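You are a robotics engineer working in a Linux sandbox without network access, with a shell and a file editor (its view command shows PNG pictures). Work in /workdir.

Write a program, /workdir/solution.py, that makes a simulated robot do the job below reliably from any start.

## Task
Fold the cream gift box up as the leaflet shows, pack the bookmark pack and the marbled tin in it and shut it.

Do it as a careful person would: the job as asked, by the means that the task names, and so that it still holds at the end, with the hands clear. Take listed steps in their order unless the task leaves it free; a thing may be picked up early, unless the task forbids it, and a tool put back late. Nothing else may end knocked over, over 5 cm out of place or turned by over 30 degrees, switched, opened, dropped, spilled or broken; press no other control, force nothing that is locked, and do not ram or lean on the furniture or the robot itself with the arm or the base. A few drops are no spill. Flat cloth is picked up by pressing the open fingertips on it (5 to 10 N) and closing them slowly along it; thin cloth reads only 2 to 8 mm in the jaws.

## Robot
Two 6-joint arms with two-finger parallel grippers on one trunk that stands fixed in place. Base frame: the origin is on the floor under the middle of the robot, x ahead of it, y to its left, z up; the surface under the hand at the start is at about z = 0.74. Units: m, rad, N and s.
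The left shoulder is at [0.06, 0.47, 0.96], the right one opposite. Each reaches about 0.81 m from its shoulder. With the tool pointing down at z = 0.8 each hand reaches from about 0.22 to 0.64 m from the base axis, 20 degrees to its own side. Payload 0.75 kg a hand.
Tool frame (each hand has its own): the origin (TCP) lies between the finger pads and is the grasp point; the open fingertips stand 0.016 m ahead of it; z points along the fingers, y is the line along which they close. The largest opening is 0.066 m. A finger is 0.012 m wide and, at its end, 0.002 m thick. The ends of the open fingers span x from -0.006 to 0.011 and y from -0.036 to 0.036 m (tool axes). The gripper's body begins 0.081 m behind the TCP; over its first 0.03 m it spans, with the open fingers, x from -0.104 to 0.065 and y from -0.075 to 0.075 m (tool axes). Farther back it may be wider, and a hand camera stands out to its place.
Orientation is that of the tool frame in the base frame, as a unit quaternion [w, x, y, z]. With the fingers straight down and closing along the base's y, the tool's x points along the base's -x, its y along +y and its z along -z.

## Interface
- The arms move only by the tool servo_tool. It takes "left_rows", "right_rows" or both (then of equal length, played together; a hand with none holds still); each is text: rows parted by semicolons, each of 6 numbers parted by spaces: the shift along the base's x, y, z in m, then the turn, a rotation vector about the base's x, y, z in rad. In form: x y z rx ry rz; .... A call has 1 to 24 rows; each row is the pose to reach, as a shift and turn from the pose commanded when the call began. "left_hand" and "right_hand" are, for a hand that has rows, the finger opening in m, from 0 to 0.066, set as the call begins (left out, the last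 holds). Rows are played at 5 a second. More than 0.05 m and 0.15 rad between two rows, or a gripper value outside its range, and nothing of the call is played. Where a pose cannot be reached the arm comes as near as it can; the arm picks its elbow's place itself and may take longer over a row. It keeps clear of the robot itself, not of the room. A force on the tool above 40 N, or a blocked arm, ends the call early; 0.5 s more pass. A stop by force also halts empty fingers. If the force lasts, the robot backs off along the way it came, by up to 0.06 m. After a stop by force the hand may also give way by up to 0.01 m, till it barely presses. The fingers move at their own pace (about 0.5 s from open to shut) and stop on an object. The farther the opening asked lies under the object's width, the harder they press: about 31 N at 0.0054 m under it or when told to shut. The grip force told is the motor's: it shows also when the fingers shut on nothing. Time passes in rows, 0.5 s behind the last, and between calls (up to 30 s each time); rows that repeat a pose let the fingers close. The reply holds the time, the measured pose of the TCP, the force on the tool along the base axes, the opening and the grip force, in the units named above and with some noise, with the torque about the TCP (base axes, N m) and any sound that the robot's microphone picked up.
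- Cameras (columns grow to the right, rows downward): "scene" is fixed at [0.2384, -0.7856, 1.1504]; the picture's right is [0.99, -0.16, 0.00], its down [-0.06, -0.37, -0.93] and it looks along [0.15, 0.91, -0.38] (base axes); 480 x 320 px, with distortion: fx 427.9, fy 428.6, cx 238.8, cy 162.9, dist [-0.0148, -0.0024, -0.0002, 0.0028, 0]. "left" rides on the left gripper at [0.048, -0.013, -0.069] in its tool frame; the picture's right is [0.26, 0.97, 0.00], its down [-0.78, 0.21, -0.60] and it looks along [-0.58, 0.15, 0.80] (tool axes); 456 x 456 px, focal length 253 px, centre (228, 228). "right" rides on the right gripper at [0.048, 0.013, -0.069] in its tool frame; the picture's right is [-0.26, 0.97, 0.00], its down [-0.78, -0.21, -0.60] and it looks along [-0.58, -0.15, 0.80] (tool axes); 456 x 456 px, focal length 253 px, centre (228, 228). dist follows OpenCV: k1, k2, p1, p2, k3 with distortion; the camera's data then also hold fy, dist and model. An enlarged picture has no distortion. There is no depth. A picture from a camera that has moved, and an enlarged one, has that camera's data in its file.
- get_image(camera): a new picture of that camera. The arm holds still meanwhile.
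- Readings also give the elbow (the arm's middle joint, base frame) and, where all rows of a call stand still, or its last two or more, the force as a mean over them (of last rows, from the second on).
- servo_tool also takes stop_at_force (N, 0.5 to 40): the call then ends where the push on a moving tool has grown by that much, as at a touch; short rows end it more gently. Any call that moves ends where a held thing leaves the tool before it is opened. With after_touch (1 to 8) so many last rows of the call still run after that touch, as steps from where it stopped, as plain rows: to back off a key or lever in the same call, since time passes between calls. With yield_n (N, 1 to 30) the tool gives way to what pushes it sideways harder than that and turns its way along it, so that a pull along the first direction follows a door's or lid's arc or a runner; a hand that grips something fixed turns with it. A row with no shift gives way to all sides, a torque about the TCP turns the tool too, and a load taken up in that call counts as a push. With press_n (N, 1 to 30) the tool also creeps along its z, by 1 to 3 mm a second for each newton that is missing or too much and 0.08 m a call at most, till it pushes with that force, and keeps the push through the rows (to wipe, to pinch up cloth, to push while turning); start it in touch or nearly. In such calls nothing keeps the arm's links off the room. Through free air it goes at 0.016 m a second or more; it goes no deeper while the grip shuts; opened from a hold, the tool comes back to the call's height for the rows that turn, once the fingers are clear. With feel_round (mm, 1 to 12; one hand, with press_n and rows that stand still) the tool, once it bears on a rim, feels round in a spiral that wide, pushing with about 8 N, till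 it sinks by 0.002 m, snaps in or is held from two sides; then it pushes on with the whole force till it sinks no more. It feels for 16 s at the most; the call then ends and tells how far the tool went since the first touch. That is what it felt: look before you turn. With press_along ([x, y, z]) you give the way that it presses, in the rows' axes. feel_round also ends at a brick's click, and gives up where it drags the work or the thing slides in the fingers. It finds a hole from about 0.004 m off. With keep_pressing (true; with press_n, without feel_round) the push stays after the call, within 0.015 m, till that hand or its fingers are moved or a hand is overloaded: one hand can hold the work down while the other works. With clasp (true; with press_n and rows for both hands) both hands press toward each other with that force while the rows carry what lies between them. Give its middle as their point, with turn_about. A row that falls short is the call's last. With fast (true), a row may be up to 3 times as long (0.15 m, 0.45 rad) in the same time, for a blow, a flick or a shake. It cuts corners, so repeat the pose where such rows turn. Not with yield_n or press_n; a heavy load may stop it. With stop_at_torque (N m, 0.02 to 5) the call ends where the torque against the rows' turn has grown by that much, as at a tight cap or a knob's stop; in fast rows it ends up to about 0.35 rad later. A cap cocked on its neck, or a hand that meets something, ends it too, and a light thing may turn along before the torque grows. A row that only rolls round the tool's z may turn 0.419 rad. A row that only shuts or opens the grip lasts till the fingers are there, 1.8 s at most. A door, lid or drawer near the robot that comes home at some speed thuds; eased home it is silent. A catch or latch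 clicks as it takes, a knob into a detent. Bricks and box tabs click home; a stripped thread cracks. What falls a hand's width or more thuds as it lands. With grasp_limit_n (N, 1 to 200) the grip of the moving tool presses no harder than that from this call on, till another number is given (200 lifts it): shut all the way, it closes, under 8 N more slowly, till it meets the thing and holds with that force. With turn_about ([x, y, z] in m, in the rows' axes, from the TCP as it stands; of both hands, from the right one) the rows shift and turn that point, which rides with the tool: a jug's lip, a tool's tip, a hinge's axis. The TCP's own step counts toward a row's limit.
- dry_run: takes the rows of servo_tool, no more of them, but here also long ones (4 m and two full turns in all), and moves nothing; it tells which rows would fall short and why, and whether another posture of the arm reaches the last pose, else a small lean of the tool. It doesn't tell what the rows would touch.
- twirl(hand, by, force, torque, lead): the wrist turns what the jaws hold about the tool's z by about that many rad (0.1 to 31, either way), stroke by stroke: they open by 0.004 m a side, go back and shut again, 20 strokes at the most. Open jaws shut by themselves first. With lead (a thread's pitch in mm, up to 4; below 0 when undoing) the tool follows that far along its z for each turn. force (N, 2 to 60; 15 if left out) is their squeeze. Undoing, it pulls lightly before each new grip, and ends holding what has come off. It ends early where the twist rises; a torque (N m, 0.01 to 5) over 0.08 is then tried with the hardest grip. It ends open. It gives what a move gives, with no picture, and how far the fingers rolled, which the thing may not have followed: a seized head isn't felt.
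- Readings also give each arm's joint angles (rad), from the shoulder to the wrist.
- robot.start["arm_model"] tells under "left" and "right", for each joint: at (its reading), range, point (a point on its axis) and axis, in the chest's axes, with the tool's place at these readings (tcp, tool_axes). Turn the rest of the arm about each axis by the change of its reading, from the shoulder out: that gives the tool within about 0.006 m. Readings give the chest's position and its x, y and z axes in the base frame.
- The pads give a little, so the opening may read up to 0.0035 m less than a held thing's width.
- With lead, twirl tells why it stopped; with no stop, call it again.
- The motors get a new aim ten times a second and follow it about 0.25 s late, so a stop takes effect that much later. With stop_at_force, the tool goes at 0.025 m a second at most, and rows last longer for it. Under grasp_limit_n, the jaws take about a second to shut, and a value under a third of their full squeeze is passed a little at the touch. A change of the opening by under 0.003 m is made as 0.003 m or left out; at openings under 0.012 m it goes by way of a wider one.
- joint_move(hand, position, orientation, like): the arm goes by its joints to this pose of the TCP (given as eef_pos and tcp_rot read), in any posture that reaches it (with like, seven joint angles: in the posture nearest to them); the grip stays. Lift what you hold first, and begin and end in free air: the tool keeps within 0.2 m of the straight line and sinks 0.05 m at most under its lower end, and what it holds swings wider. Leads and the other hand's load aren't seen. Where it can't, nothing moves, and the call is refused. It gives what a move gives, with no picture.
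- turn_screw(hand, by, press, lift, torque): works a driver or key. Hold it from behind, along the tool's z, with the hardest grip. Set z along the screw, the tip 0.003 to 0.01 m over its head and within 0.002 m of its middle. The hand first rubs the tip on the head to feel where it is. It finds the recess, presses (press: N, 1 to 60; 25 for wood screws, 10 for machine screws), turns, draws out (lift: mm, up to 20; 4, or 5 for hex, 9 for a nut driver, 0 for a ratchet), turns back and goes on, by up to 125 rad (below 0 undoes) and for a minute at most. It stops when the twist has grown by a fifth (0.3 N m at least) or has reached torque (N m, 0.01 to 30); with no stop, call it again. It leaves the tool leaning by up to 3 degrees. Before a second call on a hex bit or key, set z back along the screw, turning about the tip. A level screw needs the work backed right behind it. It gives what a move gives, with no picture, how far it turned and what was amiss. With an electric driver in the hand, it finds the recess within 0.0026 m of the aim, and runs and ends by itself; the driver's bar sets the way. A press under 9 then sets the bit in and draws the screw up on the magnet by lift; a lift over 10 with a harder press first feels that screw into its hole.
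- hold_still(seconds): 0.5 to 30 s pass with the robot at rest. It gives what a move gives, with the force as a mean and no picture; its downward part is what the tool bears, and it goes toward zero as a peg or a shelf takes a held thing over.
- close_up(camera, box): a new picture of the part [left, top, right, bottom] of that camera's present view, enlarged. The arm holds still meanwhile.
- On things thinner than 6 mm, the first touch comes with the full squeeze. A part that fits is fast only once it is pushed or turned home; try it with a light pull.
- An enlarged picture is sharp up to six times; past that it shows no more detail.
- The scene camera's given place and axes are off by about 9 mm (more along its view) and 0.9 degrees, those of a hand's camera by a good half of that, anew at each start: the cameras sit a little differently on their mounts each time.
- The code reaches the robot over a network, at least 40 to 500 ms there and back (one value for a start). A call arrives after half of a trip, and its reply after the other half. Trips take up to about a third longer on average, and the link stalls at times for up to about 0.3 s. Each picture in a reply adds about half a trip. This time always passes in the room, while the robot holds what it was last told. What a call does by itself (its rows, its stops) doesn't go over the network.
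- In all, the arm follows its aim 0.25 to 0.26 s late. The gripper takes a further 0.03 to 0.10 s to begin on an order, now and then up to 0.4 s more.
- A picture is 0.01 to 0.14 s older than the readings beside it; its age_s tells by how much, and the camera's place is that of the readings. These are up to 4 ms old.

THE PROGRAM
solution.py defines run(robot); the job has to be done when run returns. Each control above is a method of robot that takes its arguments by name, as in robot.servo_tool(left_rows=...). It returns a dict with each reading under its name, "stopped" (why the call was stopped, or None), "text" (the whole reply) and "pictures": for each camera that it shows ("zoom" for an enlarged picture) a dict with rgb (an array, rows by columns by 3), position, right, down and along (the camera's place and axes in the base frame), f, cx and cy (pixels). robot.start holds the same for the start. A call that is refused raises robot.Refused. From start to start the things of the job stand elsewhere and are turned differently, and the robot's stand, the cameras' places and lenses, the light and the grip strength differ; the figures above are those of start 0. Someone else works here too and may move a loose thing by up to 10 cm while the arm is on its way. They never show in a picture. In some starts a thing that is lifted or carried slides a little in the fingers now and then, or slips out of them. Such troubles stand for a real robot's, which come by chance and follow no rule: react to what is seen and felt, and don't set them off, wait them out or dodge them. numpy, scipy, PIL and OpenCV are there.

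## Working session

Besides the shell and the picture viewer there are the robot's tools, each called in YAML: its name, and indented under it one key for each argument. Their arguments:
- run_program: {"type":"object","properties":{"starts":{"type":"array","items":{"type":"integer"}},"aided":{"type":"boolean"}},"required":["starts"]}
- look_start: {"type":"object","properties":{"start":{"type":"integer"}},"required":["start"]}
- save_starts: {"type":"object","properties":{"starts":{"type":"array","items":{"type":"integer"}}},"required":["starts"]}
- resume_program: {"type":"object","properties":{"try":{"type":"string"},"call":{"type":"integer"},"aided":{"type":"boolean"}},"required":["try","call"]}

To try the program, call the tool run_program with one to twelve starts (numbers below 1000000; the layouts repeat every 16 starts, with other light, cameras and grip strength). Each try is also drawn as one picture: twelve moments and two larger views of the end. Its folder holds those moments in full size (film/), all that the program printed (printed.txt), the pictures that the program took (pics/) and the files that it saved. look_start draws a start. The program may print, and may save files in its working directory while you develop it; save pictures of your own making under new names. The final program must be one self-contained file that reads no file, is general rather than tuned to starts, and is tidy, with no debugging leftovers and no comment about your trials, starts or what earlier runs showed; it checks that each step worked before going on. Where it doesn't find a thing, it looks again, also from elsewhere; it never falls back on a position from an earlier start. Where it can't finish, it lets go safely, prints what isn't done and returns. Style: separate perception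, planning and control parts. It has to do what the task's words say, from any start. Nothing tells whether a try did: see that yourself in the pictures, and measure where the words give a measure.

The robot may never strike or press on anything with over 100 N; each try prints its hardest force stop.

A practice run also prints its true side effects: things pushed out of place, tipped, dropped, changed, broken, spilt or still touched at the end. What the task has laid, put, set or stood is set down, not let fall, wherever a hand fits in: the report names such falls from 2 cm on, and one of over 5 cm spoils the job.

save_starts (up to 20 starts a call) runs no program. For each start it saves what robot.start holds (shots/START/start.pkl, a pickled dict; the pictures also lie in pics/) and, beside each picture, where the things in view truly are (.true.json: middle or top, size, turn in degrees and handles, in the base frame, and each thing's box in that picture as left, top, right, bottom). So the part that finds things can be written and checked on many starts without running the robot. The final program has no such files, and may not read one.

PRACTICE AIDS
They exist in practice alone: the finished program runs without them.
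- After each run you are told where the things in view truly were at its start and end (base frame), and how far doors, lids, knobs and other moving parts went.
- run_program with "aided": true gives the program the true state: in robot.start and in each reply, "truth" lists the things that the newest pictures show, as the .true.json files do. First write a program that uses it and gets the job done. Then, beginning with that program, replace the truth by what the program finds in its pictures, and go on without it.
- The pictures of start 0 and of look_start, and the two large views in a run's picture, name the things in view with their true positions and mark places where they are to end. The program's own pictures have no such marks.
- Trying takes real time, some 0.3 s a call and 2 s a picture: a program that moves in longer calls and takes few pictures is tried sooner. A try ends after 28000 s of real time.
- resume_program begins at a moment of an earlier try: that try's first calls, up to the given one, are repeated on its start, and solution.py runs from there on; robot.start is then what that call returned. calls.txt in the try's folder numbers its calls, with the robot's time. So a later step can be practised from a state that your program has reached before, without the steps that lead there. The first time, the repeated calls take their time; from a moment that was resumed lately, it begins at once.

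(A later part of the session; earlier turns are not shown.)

run_program:
  starts: [0,2,7,10,12,15]
  aided: true

```text
start 0: the program ran to its end; ended at 77 s after 49 calls; force stops 0; side effects: none; picture: runs/058_start0/film.png
truly, at the start (base frame, m): cream gift box middle [0.37, 0.105, 0.741], turned -176.0 degrees; bookmark pack middle [0.539, -0.246, 0.749], turned 161.0 degrees; cream gift box inside top [0.37, 0.104, 0.743], turned -176.0 degrees; marbled tin middle [0.386, -0.243, 0.75], turned 3.0 degrees; cream gift box back wall middle [0.377, 0.015, 0.741], turned to -0.0 degrees (shut 90.0, open 0.0); cream gift box right side middle [0.255, 0.097, 0.741], turned to 0.0 degrees (shut 90.0, open 0.0); cream gift box right back ear middle [0.262, 0.008, 0.741], turned to 0.0 degrees (shut 90.0, open 0.0); cream gift box front wall middle [0.364, 0.195, 0.741], turned to -0.0 degrees (shut 90.0, open 0.0); cream gift box lid flap middle [0.388, -0.15, 0.741], turned to 0.0 degrees (shut 90.0, open 0.0); cream gift box left side middle [0.485, 0.113, 0.741], turned to 0.0 degrees (shut 90.0, open 0.0); cream gift box lid middle [0.383, -0.07, 0.741], turned to -0.0 degrees (shut 90.0, open 0.0); cream gift box left back ear middle [0.491, 0.024, 0.741], turned to 0.0 degrees (shut 90.0, open 0.0); cream gift box wall top middle [0.362, 0.222, 0.741], turned to -0.0 degrees (shut 90.0, open 0.0); cream gift box right front ear middle [0.249, 0.189, 0.741], turned to -0.0 degrees (shut 90.0, open 0.0); cream gift box right lid wing middle [0.279, -0.08, 0.741], turned to 0.0 degrees (shut 90.0, open 0.0); cream gift box inner wall middle [0.36, 0.248, 0.741], turned to 0.0 degrees (shut 90.0, open 0.0)
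truly, at the end (base frame, m): cream gift box middle [0.37, 0.105, 0.741], turned -176.0 degrees; bookmark pack middle [0.539, -0.246, 0.749], turned 161.0 degrees; cream gift box inside top [0.37, 0.104, 0.743], turned -176.0 degrees; marbled tin middle [0.386, -0.243, 0.75], turned 3.0 degrees; cream gift box left front ear middle [0.478, 0.206, 0.741], turned to -0.0 degrees (shut 90.0, open 0.0); cream gift box wall top middle [0.362, 0.222, 0.741], turned to -0.0 degrees (shut 90.0, open 0.0); cream gift box inner wall middle [0.36, 0.248, 0.741], turned to 0.0 degrees (shut 90.0, open 0.0); cream gift box front wall middle [0.364, 0.195, 0.741], turned to -0.0 degrees (shut 90.0, open 0.0); cream gift box left side middle [0.485, 0.113, 0.741], turned to 0.0 degrees (shut 90.0, open 0.0); cream gift box lid flap middle [0.388, -0.15, 0.741], turned to 0.0 degrees (shut 90.0, open 0.0); cream gift box right front ear middle [0.249, 0.189, 0.741], turned to -0.0 degrees (shut 90.0, open 0.0); cream gift box left lid wing middle [0.487, -0.065, 0.741], turned to 0.0 degrees (shut 90.0, open 0.0); cream gift box left back ear middle [0.491, 0.024, 0.741], turned to 0.0 degrees (shut 90.0, open 0.0); cream gift box back wall middle [0.377, 0.015, 0.741], turned to -0.0 degrees (shut 90.0, open 0.0); cream gift box right side middle [0.255, 0.097, 0.741], turned to 0.0 degrees (shut 90.0, open 0.0); cream gift box lid middle [0.383, -0.07, 0.741], turned to -0.0 degrees (shut 90.0, open 0.0)
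truly, parts that move: cream gift box back wall turns from 90 (shut) to 0 (open) degrees: -0 at the start, -0 to -0 on the way, -0 at the end; cream gift box right side turns from 90 (shut) to 0 (open) degrees: 0 at the start, 0 to 0 on the way, 0 at the end; cream gift box right back ear turns from 90 (shut) to 0 (open) degrees: 0 at the start, 0 to 0 on the way, 0 at the end; cream gift box front wall turns from 90 (shut) to 0 (open) degrees: -0 at the start, -0 to -0 on the way, -0 at the end; cream gift box lid flap turns from 90 (shut) to 0 (open) degrees: 0 at the start, 0 to 0 on the way, 0 at the end; cream gift box left side turns from 90 (shut) to 0 (open) degrees: 0 at the start, 0 to 0 on the way, 0 at the end; cream gift box lid turns from 90 (shut) to 0 (open) degrees: -0 at the start, -0 to -0 on the way, -0 at the end; cream gift box left back ear turns from 90 (shut) to 0 (open) degrees: 0 at the start, 0 to 0 on the way, 0 at the end
.9
left_eef_pos: [0.4354, 0.2314, 1.0275]
left_tcp_rot: [-0.084, 0.364, 0.926, 0.06]
left_ft_force: [-10.5, 6.3, -4.0]
left_wrist_torque: [-0.15, -0.22, -0.01]
left_width: 0.0659
left_finger_f
STOP time: 44.2
left_eef_pos: [0.4309, 0.2347, 1.0129]
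left_tcp_rot: [-0.089, 0.332, 0.937, 0.065]
left_ft_force: [12.2, -8.4, 3.9]
left_wrist_torque: [0.09, 0.25, 0.03]
left_width: 0.0659
left_finger_forc
STOP time: 45.0
left_eef_pos: [0.4296, 0.2358, 1.0145]
left_tcp_rot: [-0.084, 0.329, 0.938, 0.064]
left_ft_force: [12.2, -8.6, 3.6]
left_wrist_torque: [0.1, 0.21, -0.01]
left_width: 0.0659
left_finger_forc
STOP time: 45.9
left_eef_pos: [0.429, 0.236, 1.0134]
left_tcp_rot: [-0.084, 0.329, 0.938, 0.064]
left_ft_force: [12.3, -8.6, 3.9]
left_wrist_torque: [0.12, 0.24, 0.01]
left_width: 0.0659
left_finger_force:
r True [ 368.   104.7 -176.1] miss [-8.3  3.3 -6.1]
r True [ 368.8  105.  -175.9] miss [ 2.6 -1.3  0.5]
STOP time: 58.3
left_eef_pos: [0.4287, 0.2368, 1.0146]
left_tcp_rot: [-0.081, 0.329, 0.939, 0.064]
left_ft_force: [5.9, -6.4, 1.3]
left_wrist_torque: [0.03, 0.06, -0.02]
left_width: 0.0659
left_finger_forc
STOP time: 59.2
left_eef_pos: [0.4287, 0.2368, 1.0147]
left_tcp_rot: [-0.081, 0.329, 0.939, 0.064]
left_ft_force: [5.9, -5.1, 1.0]
left_wrist_torque: [0.04, 0.1, 0.02]
left_width: 0.0659
left_finger_force:
r True [ 368.8  105.1 -175.9] miss [ 0.1  0.1 -0.2]
STOP time: 60.8
left_eef_pos: [0.4287, 0.2368, 1.0149]
left_tcp_rot: [-0.081, 0.329, 0.939, 0.064]
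left_ft_force: [5.0, -4.3, 0.6]
left_wrist_torque: [0.04, 0.1, 0.0]
left_width: 0.0659
left_finger_force: 
STOP time: 61.7
left_eef_pos: [0.4287, 0.2369, 1.0149]
left_tcp_rot: [-0.081, 0.329, 0.939, 0.064]
left_ft_force: [6.0, -3.9, 0.2]
left_wrist_torque: [0.05, 0.1, 0.0]
left_width: 0.0659
left_finger_force: 
STOP time: 62.5
left_eef_pos: [0.4287, 0.2369, 1.015]
left_tcp_rot: [-0.081, 0.329, 0.939, 0.064]
left_ft_force: [5.3, -4.0, 1.1]
left_wrist_torque: [0.02, 0.04, -0.03]
left_width: 0.0659
left_finger_force
r True [ 368.8  105.2 -175.9] miss [ 0.4  0.2 -0.1]
r True [ 368.9  105.1 -175.8] miss [ 0.3 -0.1 -2.9]
left [ 0.7 -1.1  0.6 -0.5 -0.  -1.7] [-3.4  3.   8.8] [-1.8  0.2 -0.1] lag [  1.8  -3.   -4.7  -2.5  -6.5  -1.3   0.   -2.7  -2.8 -13.4 -14.   -1.9   3.2  12.8   3.4   1.7   4.6   3.3]
right [ 0.3  0.2  0.3 -0.4 -1.  -1. ] [-1.7 -0.1 -1.1] [ 0.2 -0.7 -0. ] lag [  0.4  -1.7   1.3  -5.9  10.8 -11.1   0.   -2.4  -3.5  -7.2 -13.   -2.    1.7  13.8   6.4   5.3   3.2   0. ]
[0.37, 0.105, 0.741] -176.0

start 2: the program ran to its end; ended at 72 s after 46 calls; force stops 0; side effects: none; picture: runs/058_start2/film.png
truly, at the start (base frame, m): cream gift box middle [0.523, 0.286, 0.741], turned -48.0 degrees; bookmark pack middle [0.488, 0.033, 0.749], turned 137.0 degrees; cream gift box inside top [0.524, 0.287, 0.743], turned -48.0 degrees; marbled tin middle [0.349, 0.045, 0.75], turned -93.0 degrees; cream gift box left side middle [0.445, 0.371, 0.741], turned to 0.0 degrees (shut 90.0, open 0.0); cream gift box left front ear middle [0.377, 0.309, 0.741], turned to -0.0 degrees (shut 90.0, open 0.0); cream gift box left back ear middle [0.512, 0.431, 0.741], turned to 0.0 degrees (shut 90.0, open 0.0); cream gift box inner wall middle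 [0.416, 0.189, 0.741], turned to 0.0 degrees (shut 90.0, open 0.0); cream gift box front wall middle [0.456, 0.225, 0.741], turned to -0.0 degrees (shut 90.0, open 0.0); cream gift box wall top middle [0.436, 0.207, 0.741], turned to -0.0 degrees (shut 90.0, open 0.0); cream gift box back wall middle [0.589, 0.346, 0.741], turned to -0.0 degrees (shut 90.0, open 0.0); cream gift box right front ear middle [0.531, 0.138, 0.741], turned to -0.0 degrees (shut 90.0, open 0.0); cream gift box left lid wing middle [0.585, 0.483, 0.741], turned to 0.0 degrees (shut 90.0, open 0.0); cream gift box lid middle [0.653, 0.403, 0.741], turned to -0.0 degrees (shut 90.0, open 0.0); cream gift box right side middle [0.6, 0.2, 0.741], turned to 0.0 degrees (shut 90.0, open 0.0); cream gift box right back ear middle [0.666, 0.261, 0.741], turned to 0.0 degrees (shut 90.0, open 0.0)
truly, at the end (base frame, m): cream gift box middle [0.523, 0.286, 0.741], turned -48.0 degrees; bookmark pack middle [0.488, 0.033, 0.749], turned 137.0 degrees; cream gift box inside top [0.524, 0.287, 0.743], turned -48.0 degrees; marbled tin middle [0.349, 0.045, 0.75], turned -93.0 degrees; cream gift box left front ear middle [0.377, 0.309, 0.741], turned to -0.0 degrees (shut 90.0, open 0.0); cream gift box inner wall middle [0.416, 0.189, 0.741], turned to 0.0 degrees (shut 90.0, open 0.0); cream gift box wall top middle [0.436, 0.207, 0.741], turned to -0.0 degrees (shut 90.0, open 0.0); cream gift box front wall middle [0.456, 0.225, 0.741], turned to -0.0 degrees (shut 90.0, open 0.0); cream gift box left side middle [0.445, 0.371, 0.741], turned to 0.0 degrees (shut 90.0, open 0.0); cream gift box right front ear middle [0.531, 0.138, 0.741], turned to -0.0 degrees (shut 90.0, open 0.0); cream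 gift box left back ear middle [0.512, 0.431, 0.741], turned to 0.0 degrees (shut 90.0, open 0.0); cream gift box back wall middle [0.589, 0.346, 0.741], turned to -0.0 degrees (shut 90.0, open 0.0); cream gift box right side middle [0.6, 0.2, 0.741], turned to 0.0 degrees (shut 90.0, open 0.0); cream gift box left lid wing middle [0.585, 0.483, 0.741], turned to 0.0 degrees (shut 90.0, open 0.0); cream gift box right back ear middle [0.666, 0.261, 0.741], turned to 0.0 degrees (shut 90.0, open 0.0); cream gift box lid middle [0.653, 0.403, 0.741], turned to -0.0 degrees (shut 90.0, open 0.0)
truly, parts that move: cream gift box left side turns from 90 (shut) to 0 (open) degrees: 0 at the start, 0 to 0 on the way, 0 at the end; cream gift box left front ear turns from 90 (shut) to 0 (open) degrees: -0 at the start, -0 to -0 on the way, -0 at the end; cream gift box left back ear turns from 90 (shut) to 0 (open) degrees: 0 at the start, 0 to 0 on the way, 0 at the end; cream gift box inner wall turns from 90 (shut) to 0 (open) degrees: 0 at the start, 0 to 0 on the way, 0 at the end; cream gift box front wall turns from 90 (shut) to 0 (open) degrees: -0 at the start, -0 to -0 on the way, -0 at the end; cream gift box wall top turns from 90 (shut) to 0 (open) degrees: -0 at the start, -0 to -0 on the way, -0 at the end; cream gift box back wall turns from 90 (shut) to 0 (open) degrees: -0 at the start, -0 to -0 on the way, -0 at the end; cream gift box right front ear turns from 90 (shut) to 0 (open) degrees: -0 at the start, -0 to -0 on the way, -0 at the end
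l True [525.9 286.5 -46.3] miss [0.1 6.2 2.2]
l True [525.8 290.3 -48. ] miss [ 3.3 -2.1  2.1]
l True [525.7 290.5 -48. ] miss [ 0.3 -0.7 -1.8]
l True [525.7 289.8 -47.3] miss [-0.6  1.1 -2.6]
l True [525.8 289.5 -47.3] miss [ 1.7 -0.5  0.9]
r True [522.6 281.3 -48.4] miss [-14.2   3.9  -4.1]
r True [522.9 281.9 -48.1] miss [  7.9  -0.5 -12.3]
r True [522.5 280.8 -48.1] miss [-1.1 -1.9 -1.4]
r True [522.5 280.8 -48.2] miss [-2.5 -1.6  1.9]
r True [522.3 280.4 -48.2] miss [ 0.9 -0.8 -1.5]
left [-1.1 -0.2  0.   1.3 -0.3  1.4] [ 5.3 -1.9 -3.4] [ 0.4 -0.   0. ] lag [ -0.2   0.1   0.6   0.   -1.7  -4.3   0.   -2.2  -4.2 -16.6 -16.4  -2.    2.5  12.9   6.6   3.5   4.1   1.8]
right [ 0.3 -0.1  0.6 -2.4  0.7 -2. ] [ 0.1 -0.5  2. ] [ 0.2  0.5 -0. ] lag [  0.2   0.7  -2.7   1.7   1.    3.1   0.   -3.   -2.8 -12.8  -8.6  -2.    1.9  15.5   8.1   1.8   3.3   3.2]
[0.523, 0.286, 0.741] -48.0

start 7: the program ran to its end; ended at 81 s after 50 calls; force stops 0; side effects: none; picture: runs/058_start7/film.png
truly, at the start (base frame, m): cream gift box middle [0.532, 0.281, 0.741], turned -23.0 degrees; bookmark pack middle [0.537, -0.024, 0.749], turned -117.0 degrees; cream gift box inside top [0.533, 0.283, 0.743], turned -23.0 degrees; marbled tin middle [0.352, 0.087, 0.75], turned -172.0 degrees; cream gift box left side middle [0.426, 0.327, 0.741], turned to 0.0 degrees (shut 90.0, open 0.0); cream gift box left front ear middle [0.39, 0.242, 0.741], turned to -0.0 degrees (shut 90.0, open 0.0); cream gift box left back ear middle [0.462, 0.409, 0.741], turned to 0.0 degrees (shut 90.0, open 0.0); cream gift box left lid wing middle [0.507, 0.486, 0.741], turned to 0.0 degrees (shut 90.0, open 0.0); cream gift box front wall middle [0.496, 0.198, 0.741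], turned to -0.0 degrees (shut 90.0, open 0.0); cream gift box wall top middle [0.486, 0.174, 0.741], turned to -0.0 degrees (shut 90.0, open 0.0); cream gift box back wall middle [0.568, 0.364, 0.741], turned to -0.0 degrees (shut 90.0, open 0.0); cream gift box inner wall middle [0.475, 0.149, 0.741], turned to -0.0 degrees (shut 90.0, open 0.0); cream gift box lid middle [0.601, 0.442, 0.741], turned to -0.0 degrees (shut 90.0, open 0.0); cream gift box right side middle [0.638, 0.236, 0.741], turned to 0.0 degrees (shut 90.0, open 0.0); cream gift box right front ear middle [0.601, 0.151, 0.741], turned to -0.0 degrees (shut 90.0, open 0.0); cream gift box right back ear middle [0.673, 0.318, 0.741], turned to 0.0 degrees (shut 90.0, open 0.0)
truly, at the end (base frame, m): cream gift box middle [0.532, 0.281, 0.741], turned -23.0 degrees; bookmark pack middle [0.537, -0.024, 0.749], turned -117.0 degrees; cream gift box inside top [0.533, 0.283, 0.743], turned -23.0 degrees; marbled tin middle [0.352, 0.087, 0.75], turned -172.0 degrees; cream gift box left front ear middle [0.39, 0.242, 0.741], turned to -0.0 degrees (shut 90.0, open 0.0); cream gift box left side middle [0.426, 0.327, 0.741], turned to 0.0 degrees (shut 90.0, open 0.0); cream gift box front wall middle [0.496, 0.198, 0.741], turned to -0.0 degrees (shut 90.0, open 0.0); cream gift box wall top middle [0.486, 0.174, 0.741], turned to -0.0 degrees (shut 90.0, open 0.0); cream gift box inner wall middle [0.475, 0.149, 0.741], turned to -0.0 degrees (shut 90.0, open 0.0); cream gift box left back ear middle [0.462, 0.409, 0.741], turned to 0.0 degrees (shut 90.0, open 0.0); cream gift box back wall middle [0.568, 0.364, 0.741], turned to -0.0 degrees (shut 90.0, open 0.0); cream gift box left lid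 wing middle [0.507, 0.486, 0.741], turned to 0.0 degrees (shut 90.0, open 0.0); cream gift box right front ear middle [0.601, 0.151, 0.741], turned to -0.0 degrees (shut 90.0, open 0.0); cream gift box right side middle [0.638, 0.236, 0.741], turned to 0.0 degrees (shut 90.0, open 0.0); cream gift box lid middle [0.601, 0.442, 0.741], turned to -0.0 degrees (shut 90.0, open 0.0); cream gift box right back ear middle [0.673, 0.318, 0.741], turned to 0.0 degrees (shut 90.0, open 0.0)
truly, parts that move: cream gift box left side turns from 90 (shut) to 0 (open) degrees: 0 at the start, 0 to 0 on the way, 0 at the end; cream gift box left front ear turns from 90 (shut) to 0 (open) degrees: -0 at the start, -0 to -0 on the way, -0 at the end; cream gift box left back ear turns from 90 (shut) to 0 (open) degrees: 0 at the start, 0 to 0 on the way, 0 at the end; cream gift box left lid wing turns from 90 (shut) to 0 (open) degrees: 0 at the start, 0 to 0 on the way, 0 at the end; cream gift box front wall turns from 90 (shut) to 0 (open) degrees: -0 at the start, -0 to -0 on the way, -0 at the end; cream gift box wall top turns from 90 (shut) to 0 (open) degrees: -0 at the start, -0 to -0 on the way, -0 at the end; cream gift box back wall turns from 90 (shut) to 0 (open) degrees: -0 at the start, -0 to -0 on the way, -0 at the end; cream gift box inner wall turns from 90 (shut) to 0 (open) degrees: -0 at the start, -0 to -0 on the way, -0 at the end
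l True [532.5 276.7 -26.1] miss [-6.4  3.5 -3.1]
l True [526.3 280.2 -23.7] miss [ 0.  -0.8  0.7]
l True [523.9 279.2 -24.5] miss [-3.   0.2 -0.2]
l True [522.4 280.  -24.4] miss [-1.4  3.8 -1.5]
l True [521.5 279.7 -24.3] miss [ 0.3  1.1 -3.9]
r True [520.9 278.3 -24.3] miss [-12.1   6.7 -14. ]
r True [522.1 281.6 -23.7] miss [ 5.3 -0.2 -3.3]
r True [522.6 283.3 -23.1] miss [-3.4 -1.5  4.1]
r False [522.6 283.3 -23.1] miss [ 0.2 -0.8 -0.4]
STOP time: 57.9
left_eef_pos: [0.344, 0.2644, 0.9516]
left_tcp_rot: [0.023, -0.003, 1.0, -0.007]
left_ft_force: [-0.6, 1.2, 1.4]
left_wrist_torque: [0.02, 0.07, 0.0]
left_width: 0.0659
left_finger_force: 0
STOP time: 59.6
left_eef_pos: [0.3441, 0.2644, 0.9515]
left_tcp_rot: [0.022, -0.002, 1.0, -0.007]
left_ft_force: [-0.8, 1.5, 1.5]
left_wrist_torque: [0.01, 0.07, 0.0]
left_width: 0.0659
left_finger_force: 
STOP time: 60.4
left_eef_pos: [0.3441, 0.2645, 0.9515]
left_tcp_rot: [0.022, -0.002, 1.0, -0.006]
left_ft_force: [-0.6, 0.2, 0.5]
left_wrist_torque: [0.04, 0.05, 0.03]
left_width: 0.0659
left_finger_force:
STOP time: 61.2
left_eef_pos: [0.3441, 0.2645, 0.9515]
left_tcp_rot: [0.022, -0.002, 1.0, -0.006]
left_ft_force: [-0.8, 1.4, 0.1]
left_wrist_torque: [0.01, 0.07, -0.01]
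left_width: 0.0659
left_finger_force
r True [522.5 283.3 -23. ] miss [0.8 1.6 0.2]
STOP time: 64.4
left_eef_pos: [0.3441, 0.2645, 0.9513]
left_tcp_rot: [0.022, -0.002, 1.0, -0.006]
left_ft_force: [-0.7, 0.7, 1.3]
left_wrist_torque: [0.07, 0.06, -0.02]
left_width: 0.0659
left_finger_force
left [ 0.5 -0.2  0.1 -0.7  3.3  0.3] [ 1.3  0.5 -2.3] [ 0.4  0.2 -0. ] lag [ 0.6  0.1  0.5  0.8 -2.6  1.1  0.  -2.9 -2.5 -8.9 -8.3 -2.1  2.  14.2  5.7  5.8  5.1 -1.1]
right [ 1.2  0.4 -0.2 -1.7  0.   1.9] [-5.3 -0.9 11.9] [-0.1  0.   0. ] lag [-1.   5.6 -7.  -0.3  0.2  1.1  0.  -3.5 -2.1 -8.1 -3.2 -2.2  2.4 15.5  6.2  6.5  4.6  0.5]
[0.532, 0.281, 0.741] -23.0

start 10: the program ran to its end; ended at 84 s after 46 calls; force stops 0; side effects: none; picture: runs/058_start10/film.png
truly, at the start (base frame, m): cream gift box middle [0.504, 0.131, 0.741], turned 164.0 degrees; bookmark pack middle [0.597, -0.312, 0.749], turned -127.0 degrees; cream gift box inside top [0.504, 0.129, 0.743], turned 164.0 degrees; marbled tin middle [0.619, -0.211, 0.75], turned 50.0 degrees; cream gift box right side middle [0.394, 0.163, 0.741], turned to 0.0 degrees (shut 90.0, open 0.0); cream gift box right back ear middle [0.369, 0.077, 0.741], turned to 0.0 degrees (shut 90.0, open 0.0); cream gift box right front ear middle [0.42, 0.252, 0.741], turned to -0.0 degrees (shut 90.0, open 0.0); cream gift box right lid wing middle [0.354, -0.011, 0.741], turned to 0.0 degrees (shut 90.0, open 0.0); cream gift box back wall middle [0.479, 0.044, 0.741], turned to -0.0 degrees (shut 90.0, open 0.0); cream gift box front wall middle [0.53, 0.218, 0.741], turned to -0.0 degrees (shut 90.0, open 0.0); cream gift box lid middle [0.456, -0.037, 0.741], turned to -0.0 degrees (shut 90.0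, open 0.0); cream gift box wall top middle [0.537, 0.243, 0.741], turned to -0.0 degrees (shut 90.0, open 0.0); cream gift box inner wall middle [0.544, 0.269, 0.741], turned to 0.0 degrees (shut 90.0, open 0.0); cream gift box lid flap middle [0.433, -0.115, 0.741], turned to 0.0 degrees (shut 90.0, open 0.0); cream gift box left side middle [0.615, 0.099, 0.741], turned to 0.0 degrees (shut 90.0, open 0.0); cream gift box left back ear middle [0.59, 0.013, 0.741], turned to 0.0 degrees (shut 90.0, open 0.0)
truly, at the end (base frame, m): cream gift box middle [0.504, 0.131, 0.741], turned 164.0 degrees; bookmark pack middle [0.597, -0.312, 0.749], turned -127.0 degrees; cream gift box inside top [0.504, 0.129, 0.743], turned 164.0 degrees; marbled tin middle [0.619, -0.211, 0.75], turned 50.0 degrees; cream gift box right front ear middle [0.42, 0.252, 0.741], turned to -0.0 degrees (shut 90.0, open 0.0); cream gift box right side middle [0.394, 0.163, 0.741], turned to 0.0 degrees (shut 90.0, open 0.0); cream gift box right back ear middle [0.369, 0.077, 0.741], turned to 0.0 degrees (shut 90.0, open 0.0); cream gift box front wall middle [0.53, 0.218, 0.741], turned to -0.0 degrees (shut 90.0, open 0.0); cream gift box wall top middle [0.537, 0.243, 0.741], turned to -0.0 degrees (shut 90.0, open 0.0); cream gift box inner wall middle [0.544, 0.269, 0.741], turned to 0.0 degrees (shut 90.0, open 0.0); cream gift box lid flap middle [0.433, -0.115, 0.741], turned to 0.0 degrees (shut 90.0, open 0.0); cream gift box back wall middle [0.479, 0.044, 0.741], turned to -0.0 degrees (shut 90.0, open 0.0); cream gift box right lid wing middle [0.354, -0.011, 0.741], turned to 0.0 degrees (shut 90.0, open 0.0); cream gift box left lid wing middle [0.555, -0.069, 0.741],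 turned to 0.0 degrees (shut 90.0, open 0.0); cream gift box lid middle [0.456, -0.037, 0.741], turned to -0.0 degrees (shut 90.0, open 0.0); cream gift box left front ear middle [0.641, 0.188, 0.741], turned to -0.0 degrees (shut 90.0, open 0.0)
truly, parts that move: cream gift box right side turns from 90 (shut) to 0 (open) degrees: 0 at the start, 0 to 0 on the way, 0 at the end; cream gift box right back ear turns from 90 (shut) to 0 (open) degrees: 0 at the start, 0 to 0 on the way, 0 at the end; cream gift box right front ear turns from 90 (shut) to 0 (open) degrees: -0 at the start, -0 to -0 on the way, -0 at the end; cream gift box right lid wing turns from 90 (shut) to 0 (open) degrees: 0 at the start, 0 to 0 on the way, 0 at the end; cream gift box back wall turns from 90 (shut) to 0 (open) degrees: -0 at the start, -0 to -0 on the way, -0 at the end; cream gift box front wall turns from 90 (shut) to 0 (open) degrees: -0 at the start, -0 to -0 on the way, -0 at the end; cream gift box lid turns from 90 (shut) to 0 (open) degrees: -0 at the start, -0 to -0 on the way, -0 at the end; cream gift box wall top turns from 90 (shut) to 0 (open) degrees: -0 at the start, -0 to -0 on the way, -0 at the end
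l True [502.9 138.6 162.7] miss [-0.8 13.6 -8.7]
l True [502.9 136.7 163.6] miss [-2.  -0.4  0.7]
l True [501.2 138.  164.3] miss [ 0.1 -1.4 -1.5]
l True [502.2 136.9 164.1] miss [ 0.1 -3.  -0.3]
l True [502.3 137.1 164.1] miss [-0.8  1.8 -2.3]
r True [496.  128.6 163. ] miss [-9.9 -0.7 -9.2]
r True [496.4 128.9 163.2] miss [ 3.6 -0.8  5.9]
r True [497.2 129.9 163.4] miss [ 3.3 -0.6 -0.4]
r True [498.4 131.1 163.8] miss [ 1.5 -2.  -1.4]
r True [498.2 130.7 163.8] miss [-1.2  0.6  0.5]
left [-0.8 -0.1  0.4  2.6  1.2 -1.4] [ 3.4  1.7 -2. ] [ 0.5 -0.2 -0.1] lag [  1.1  -0.7  -0.6  -0.6   0.4  -0.7   0.   -2.9  -1.1 -11.7 -21.   -2.    2.3  15.    4.    2.6   5.8   0.6]
right [-0.1  0.   0.1  0.6  1.1 -0.4] [-0.1 -4.1  2.9] [-0.1 -0.3  0.1] lag [  0.2   0.1  -1.4  -0.5   0.1  -3.9   0.   -3.4  -2.1 -11.7 -13.7  -2.    1.5  14.8   4.7   4.3   3.2   1.5]
[0.504, 0.131, 0.741] 164.0

start 12: the program ran to its end; ended at 69 s after 46 calls; force stops 0; side effects: none; picture: runs/058_start12/film.png
truly, at the start (base frame, m): cream gift box middle [0.387, 0.029, 0.741], turned 2.0 degrees; bookmark pack middle [0.295, -0.261, 0.749], turned -161.0 degrees; cream gift box inside top [0.387, 0.031, 0.743], turned 2.0 degrees; marbled tin middle [0.39, -0.251, 0.75], turned 44.0 degrees; cream gift box back wall middle [0.384, 0.119, 0.741], turned to -0.0 degrees (shut 90.0, open 0.0); cream gift box left back ear middle [0.269, 0.115, 0.741], turned to 0.0 degrees (shut 90.0, open 0.0); cream gift box left side middle [0.272, 0.026, 0.741], turned to 0.0 degrees (shut 90.0, open 0.0); cream gift box lid middle [0.382, 0.204, 0.741], turned to -0.0 degrees (shut 90.0, open 0.0); cream gift box left lid wing middle [0.277, 0.204, 0.741], turned to 0.0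 degrees (shut 90.0, open 0.0); cream gift box front wall middle [0.389, -0.061, 0.741], turned to -0.0 degrees (shut 90.0, open 0.0); cream gift box right back ear middle [0.499, 0.122, 0.741], turned to 0.0 degrees (shut 90.0, open 0.0); cream gift box left front ear middle [0.274, -0.067, 0.741], turned to -0.0 degrees (shut 90.0, open 0.0); cream gift box right side middle [0.502, 0.032, 0.741], turned to 0.0 degrees (shut 90.0, open 0.0); cream gift box inner wall middle [0.391, -0.115, 0.741], turned to 0.0 degrees (shut 90.0, open 0.0); cream gift box wall top middle [0.39, -0.088, 0.741], turned to -0.0 degrees (shut 90.0, open 0.0); cream gift box right lid wing middle [0.486, 0.21, 0.741], turned to 0.0 degrees (shut 90.0, open 0.0)
truly, at the end (base frame, m): cream gift box middle [0.387, 0.029, 0.741], turned 2.0 degrees; bookmark pack middle [0.295, -0.261, 0.749], turned -161.0 degrees; cream gift box inside top [0.387, 0.031, 0.743], turned 2.0 degrees; marbled tin middle [0.39, -0.251, 0.75], turned 44.0 degrees; cream gift box lid flap middle [0.379, 0.285, 0.741], turned to 0.0 degrees (shut 90.0, open 0.0); cream gift box lid middle [0.382, 0.204, 0.741], turned to -0.0 degrees (shut 90.0, open 0.0); cream gift box left lid wing middle [0.277, 0.204, 0.741], turned to 0.0 degrees (shut 90.0, open 0.0); cream gift box back wall middle [0.384, 0.119, 0.741], turned to -0.0 degrees (shut 90.0, open 0.0); cream gift box right lid wing middle [0.486, 0.21, 0.741], turned to 0.0 degrees (shut 90.0, open 0.0); cream gift box left back ear middle [0.269, 0.115, 0.741], turned to 0.0 degrees (shut 90.0, open 0.0); cream gift box right back ear middle [0.499, 0.122, 0.741], turned to 0.0 degrees (shut 90.0, open 0.0); cream gift box left side middle [0.272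, 0.026, 0.741], turned to 0.0 degrees (shut 90.0, open 0.0); cream gift box inner wall middle [0.391, -0.115, 0.741], turned to 0.0 degrees (shut 90.0, open 0.0); cream gift box wall top middle [0.39, -0.088, 0.741], turned to -0.0 degrees (shut 90.0, open 0.0); cream gift box right front ear middle [0.504, -0.06, 0.741], turned to -0.0 degrees (shut 90.0, open 0.0); cream gift box right side middle [0.502, 0.032, 0.741], turned to 0.0 degrees (shut 90.0, open 0.0)
truly, parts that move: cream gift box back wall turns from 90 (shut) to 0 (open) degrees: -0 at the start, -0 to -0 on the way, -0 at the end; cream gift box left back ear turns from 90 (shut) to 0 (open) degrees: 0 at the start, 0 to 0 on the way, 0 at the end; cream gift box left side turns from 90 (shut) to 0 (open) degrees: 0 at the start, 0 to 0 on the way, 0 at the end; cream gift box lid turns from 90 (shut) to 0 (open) degrees: -0 at the start, -0 to -0 on the way, -0 at the end; cream gift box left lid wing turns from 90 (shut) to 0 (open) degrees: 0 at the start, 0 to 0 on the way, 0 at the end; cream gift box front wall turns from 90 (shut) to 0 (open) degrees: -0 at the start, -0 to -0 on the way, -0 at the end; cream gift box right back ear turns from 90 (shut) to 0 (open) degrees: 0 at the start, 0 to 0 on the way, 0 at the end; cream gift box left front ear turns from 90 (shut) to 0 (open) degrees: -0 at the start, -0 to -0 on the way, -0 at the end
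l True [380.   32.2   3.9] miss [-7.   3.1 -5.8]
l True [380.4  31.1   4.2] miss [-2.2 -0.4  0.3]
l True [380.1  24.3   1.5] miss [ 5.1 -2.6  4. ]
l True [379.3  24.2   1.1] miss [ 0.6  1.2 -1.7]
l True [379.5  24.1   1.1] miss [ 0.7 -0.1  0.6]
r True [385.1  28.2   1.8] miss [-0.8  1.2  0.5]
r True [386.8  29.4   2. ] miss [-1.2  0.6 -0.8]
r True [386.7  29.5   2. ] miss [-1.6  0.9 -1.5]
r True [386.9  29.4   2. ] miss [-0.3 -2.4 -1.7]
STOP time: 59.1
left_eef_pos: [0.3366, 0.2744, 0.9505]
left_tcp_rot: [0.013, -0.035, 0.999, 0.009]
left_ft_force: [0.1, 0.3, 1.5]
left_wrist_torque: [0.02, 0.07, -0.02]
left_width: 0.0659
left_finger_force
STOP time: 59.9
left_eef_pos: [0.3365, 0.2744, 0.9505]
left_tcp_rot: [0.013, -0.035, 0.999, 0.009]
left_ft_force: [-0.1, -0.1, 1.6]
left_wrist_torque: [0.03, 0.06, 0.02]
left_width: 0.0659
left_finger_forc
r True [386.4  29.1   2. ] miss [ 0.   0.2 -0.2]
left [ 0.9  0.2 -0.3 -1.8  1.2  4.7] [-3.3  5.4 -1.6] [-0.4  0.1  0. ] lag [  1.3  -1.6  -1.6  -2.3   1.4  -2.3   0.   -3.5  -1.4 -11.  -11.6  -2.1   2.   12.4   7.6   4.5   4.8   1.2]
right [ 0.3 -0.   0.  -0.1 -0.8  3.1] [ 0.8  3.5 -1.9] [0.2 0.3 0. ] lag [ -2.8   2.9  -5.8   3.7  -5.7   2.7   0.   -3.5  -2.  -21.6 -28.2  -1.9   2.5  13.6   8.    3.1   2.6   4.7]
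[0.387, 0.029, 0.741] 2.0

start 15: the program ran to its end; ended at 64 s after 46 calls; force stops 0; side effects: none; picture: runs/058_start15/film.png
truly, at the start (base frame, m): cream gift box middle [0.318, -0.036, 0.741], turned -26.0 degrees; bookmark pack middle [0.537, -0.243, 0.749], turned -124.0 degrees; cream gift box inside top [0.319, -0.034, 0.743], turned -26.0 degrees; marbled tin middle [0.398, -0.278, 0.75], turned -24.0 degrees; cream gift box right front ear middle [0.382, -0.169, 0.741], turned to -0.0 degrees (shut 90.0, open 0.0); cream gift box inner wall middle [0.256, -0.165, 0.741], turned to 0.0 degrees (shut 90.0, open 0.0); cream gift box wall top middle [0.267, -0.141, 0.741], turned to -0.0 degrees (shut 90.0, open 0.0); cream gift box front wall middle [0.279, -0.117, 0.741], turned to -0.0 degrees (shut 90.0, open 0.0); cream gift box left back ear middle [0.254, 0.095, 0.741], turned to 0.0 degrees (shut 90.0, open 0.0); cream gift box back wall middle [0.357, 0.046, 0.741], turned to -0.0 degrees (shut 90.0, open 0.0); cream gift box left side middle [0.214, 0.014, 0.741], turned to 0.0 degrees (shut 90.0, open 0.0); cream gift box left lid wing middle [0.301, 0.17, 0.741], turned to 0.0 degrees (shut 90.0, open 0.0); cream gift box lid middle [0.394, 0.122, 0.741], turned to -0.0 degrees (shut 90.0, open 0.0); cream gift box right side middle [0.422, -0.086, 0.741], turned to 0.0 degrees (shut 90.0, open 0.0); cream gift box left front ear middle [0.175, -0.069, 0.741], turned to -0.0 degrees (shut 90.0, open 0.0); cream gift box right back ear middle [0.461, -0.005, 0.741], turned to 0.0 degrees (shut 90.0, open 0.0)
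truly, at the end (base frame, m): cream gift box middle [0.318, -0.036, 0.741], turned -26.0 degrees; bookmark pack middle [0.537, -0.243, 0.749], turned -124.0 degrees; cream gift box inside top [0.319, -0.034, 0.743], turned -26.0 degrees; marbled tin middle [0.398, -0.278, 0.75], turned -24.0 degrees; cream gift box left lid wing middle [0.301, 0.17, 0.741], turned to 0.0 degrees (shut 90.0, open 0.0); cream gift box lid flap middle [0.429, 0.195, 0.741], turned to 0.0 degrees (shut 90.0, open 0.0); cream gift box lid middle [0.394, 0.122, 0.741], turned to -0.0 degrees (shut 90.0, open 0.0); cream gift box left back ear middle [0.254, 0.095, 0.741], turned to 0.0 degrees (shut 90.0, open 0.0); cream gift box back wall middle [0.357, 0.046, 0.741], turned to -0.0 degrees (shut 90.0, open 0.0); cream gift box right front ear middle [0.382, -0.169, 0.741], turned to -0.0 degrees (shut 90.0, open 0.0); cream gift box right lid wing middle [0.49, 0.079, 0.741], turned to 0.0 degrees (shut 90.0, open 0.0); cream gift box right side middle [0.422, -0.086, 0.741], turned to 0.0 degrees (shut 90.0, open 0.0); cream gift box left side middle [0.214, 0.014, 0.741], turned to 0.0 degrees (shut 90.0, open 0.0); cream gift box right back ear middle [0.461, -0.005, 0.741], turned to 0.0 degrees (shut 90.0, open 0.0); cream gift box wall top middle [0.267, -0.141, 0.741], turned to -0.0 degrees (shut 90.0, open 0.0); cream gift box inner wall middle [0.256, -0.165, 0.741], turned to 0.0 degrees (shut 90.0, open 0.0)
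truly, parts that move: cream gift box right front ear turns from 90 (shut) to 0 (open) degrees: -0 at the start, -0 to -0 on the way, -0 at the end; cream gift box inner wall turns from 90 (shut) to 0 (open) degrees: 0 at the start, 0 to 0 on the way, 0 at the end; cream gift box wall top turns from 90 (shut) to 0 (open) degrees: -0 at the start, -0 to -0 on the way, -0 at the end; cream gift box front wall turns from 90 (shut) to 0 (open) degrees: -0 at the start, -0 to -0 on the way, -0 at the end; cream gift box left back ear turns from 90 (shut) to 0 (open) degrees: 0 at the start, 0 to 0 on the way, 0 at the end; cream gift box back wall turns from 90 (shut) to 0 (open) degrees: -0 at the start, -0 to -0 on the way, -0 at the end; cream gift box left side turns from 90 (shut) to 0 (open) degrees: 0 at the start, 0 to 0 on the way, 0 at the end; cream gift box left lid wing turns from 90 (shut) to 0 (open) degrees: 0 at the start, 0 to 0 on the way, 0 at the end
l True [307.  -35.2 -31.2] miss [-1.1  4.6 -3.5]
l True [313.9 -37.3 -25.9] miss [-5.1 -5.4  2.3]
l True [313.  -38.  -26.3] miss [-0.6 -0.7 -0.1]
STOP time: 19.7
left_eef_pos: [0.2901, 0.1213, 0.9124]
left_tcp_rot: [0.156, 0.719, -0.537, 0.414]
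left_ft_force: [4.0, -6.5, -5.3]
left_wrist_torque: [-0.2, -0.12, 0.05]
left_width: 0.0659
left_finger_for
STOP time: 20.5
left_eef_pos: [0.2897, 0.1218, 0.9144]
left_tcp_rot: [0.156, 0.719, -0.536, 0.413]
left_ft_force: [4.7, -5.3, -5.1]
left_wrist_torque: [-0.15, -0.12, -0.08]
left_width: 0.0659
left_finger_f
l True [313.2 -38.  -26.5] miss [ 0.2 -0.5 -0. ]
l True [313.  -37.7 -26.4] miss [-2.9  0.4 -0.6]
r True [320.9 -33.5 -25.5] miss [-4.9  4.5  0. ]
r True [319.2 -34.4 -25.7] miss [-0.8 -2.6 -0.6]
r True [318.5 -34.6 -25.8] miss [ 1.6 -1.4  4.7]
STOP time: 50.4
left_eef_pos: [0.3358, 0.2745, 0.9536]
left_tcp_rot: [0.007, 0.047, 0.999, 0.009]
left_ft_force: [-1.4, 0.3, 2.6]
left_wrist_torque: [0.1, 0.15, 0.0]
left_width: 0.0659
left_finger_force: 0
STOP time: 51.3
left_eef_pos: [0.3358, 0.2746, 0.9536]
left_tcp_rot: [0.007, 0.047, 0.999, 0.009]
left_ft_force: [-1.1, 1.3, 1.8]
left_wrist_torque: [0.08, 0.17, -0.05]
left_width: 0.0659
left_finger_force
r True [318.5 -34.4 -25.8] miss [0.4 1.1 0.3]
r True [318.1 -34.6 -25.8] miss [ 0.2 -0.5 -4.3]
left [ 0.6 -0.2  0.4 -1.3 -0.  -4.8] [ 2.   4.5 -1.6] [-0.1  0.2 -0.2] lag [  1.7   0.8  -2.1  -2.7 -12.6  -7.7   0.   -2.2  -3.2  -7.3 -10.2  -2.1   1.7  15.2   3.4   4.7   4.1   1.6]
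right [-0.7 -0.3 -0.   2.8 -0.3  3. ] [1.  2.5 2.2] [ 0.1 -0.7  0. ] lag [  2.1  -0.2   4.4   0.6   9.7  -1.9   0.   -2.9  -2.3 -16.4  -5.6  -2.    3.   11.9   7.4   3.2   3.4   2.4]
[0.318, -0.036, 0.741] -26.0
```

```bash
cd /workdir; head -30 runs/058_start0/calls.txt | cut -c1-260; ls runs/058_start0; grep -v "^left_\|^STOP" runs/058_start0/printed.txt | head -8
```

```text
1 4.4 s servo_tool
2 5.6 s servo_tool
3 7.3 s servo_tool
4 9.3 s servo_tool
5 9.4 s get_image
6 12.4 s servo_tool
7 14.1 s servo_tool
8 14.2 s get_image
9 16.7 s servo_tool
10 18.2 s servo_tool
11 18.3 s get_image
12 21.8 s servo_tool
13 27.5 s servo_tool
14 30.7 s servo_tool
15 30.9 s get_image
16 33.2 s servo_tool
17 34.2 s servo_tool
18 34.4 s get_image
19 36.9 s servo_tool
20 38.6 s servo_tool
21 38.7 s get_image
22 39.9 s servo_tool
23 42.9 s servo_tool
24 43.0 s get_image
25 44.2 s servo_tool
26 45.0 s servo_tool
27 45.9 s servo_tool
28 48.9 s servo_tool
29 50.7 s servo_tool
30 50.9 s get_image
calls.txt
film
film.png
pics
printed.txt
solution.py
survey.pkl
l True [ 364.6   98.5 -178.3] miss [-4.2  4.9 -9.1]
l True [ 360.   101.6 -175.3] miss [-1.1 -3.3  5.9]
l True [ 363.7  101.6 -175.4] miss [ 0.8 -4.6  6.8]
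l True [ 366.9  101.2 -176.2] miss [-5.6  2.   5.3]
l True [ 363.3  100.9 -176.8] miss [-0.5 -0.5  0.4]
r True [ 368.   104.7 -176.1] miss [-8.3  3.3 -6.1]
r True [ 368.8  105.  -175.9] miss [ 2.6 -1.3  0.5]
r True [ 368.8  105.1 -175.9] miss [ 0.1  0.1 -0.2]
```

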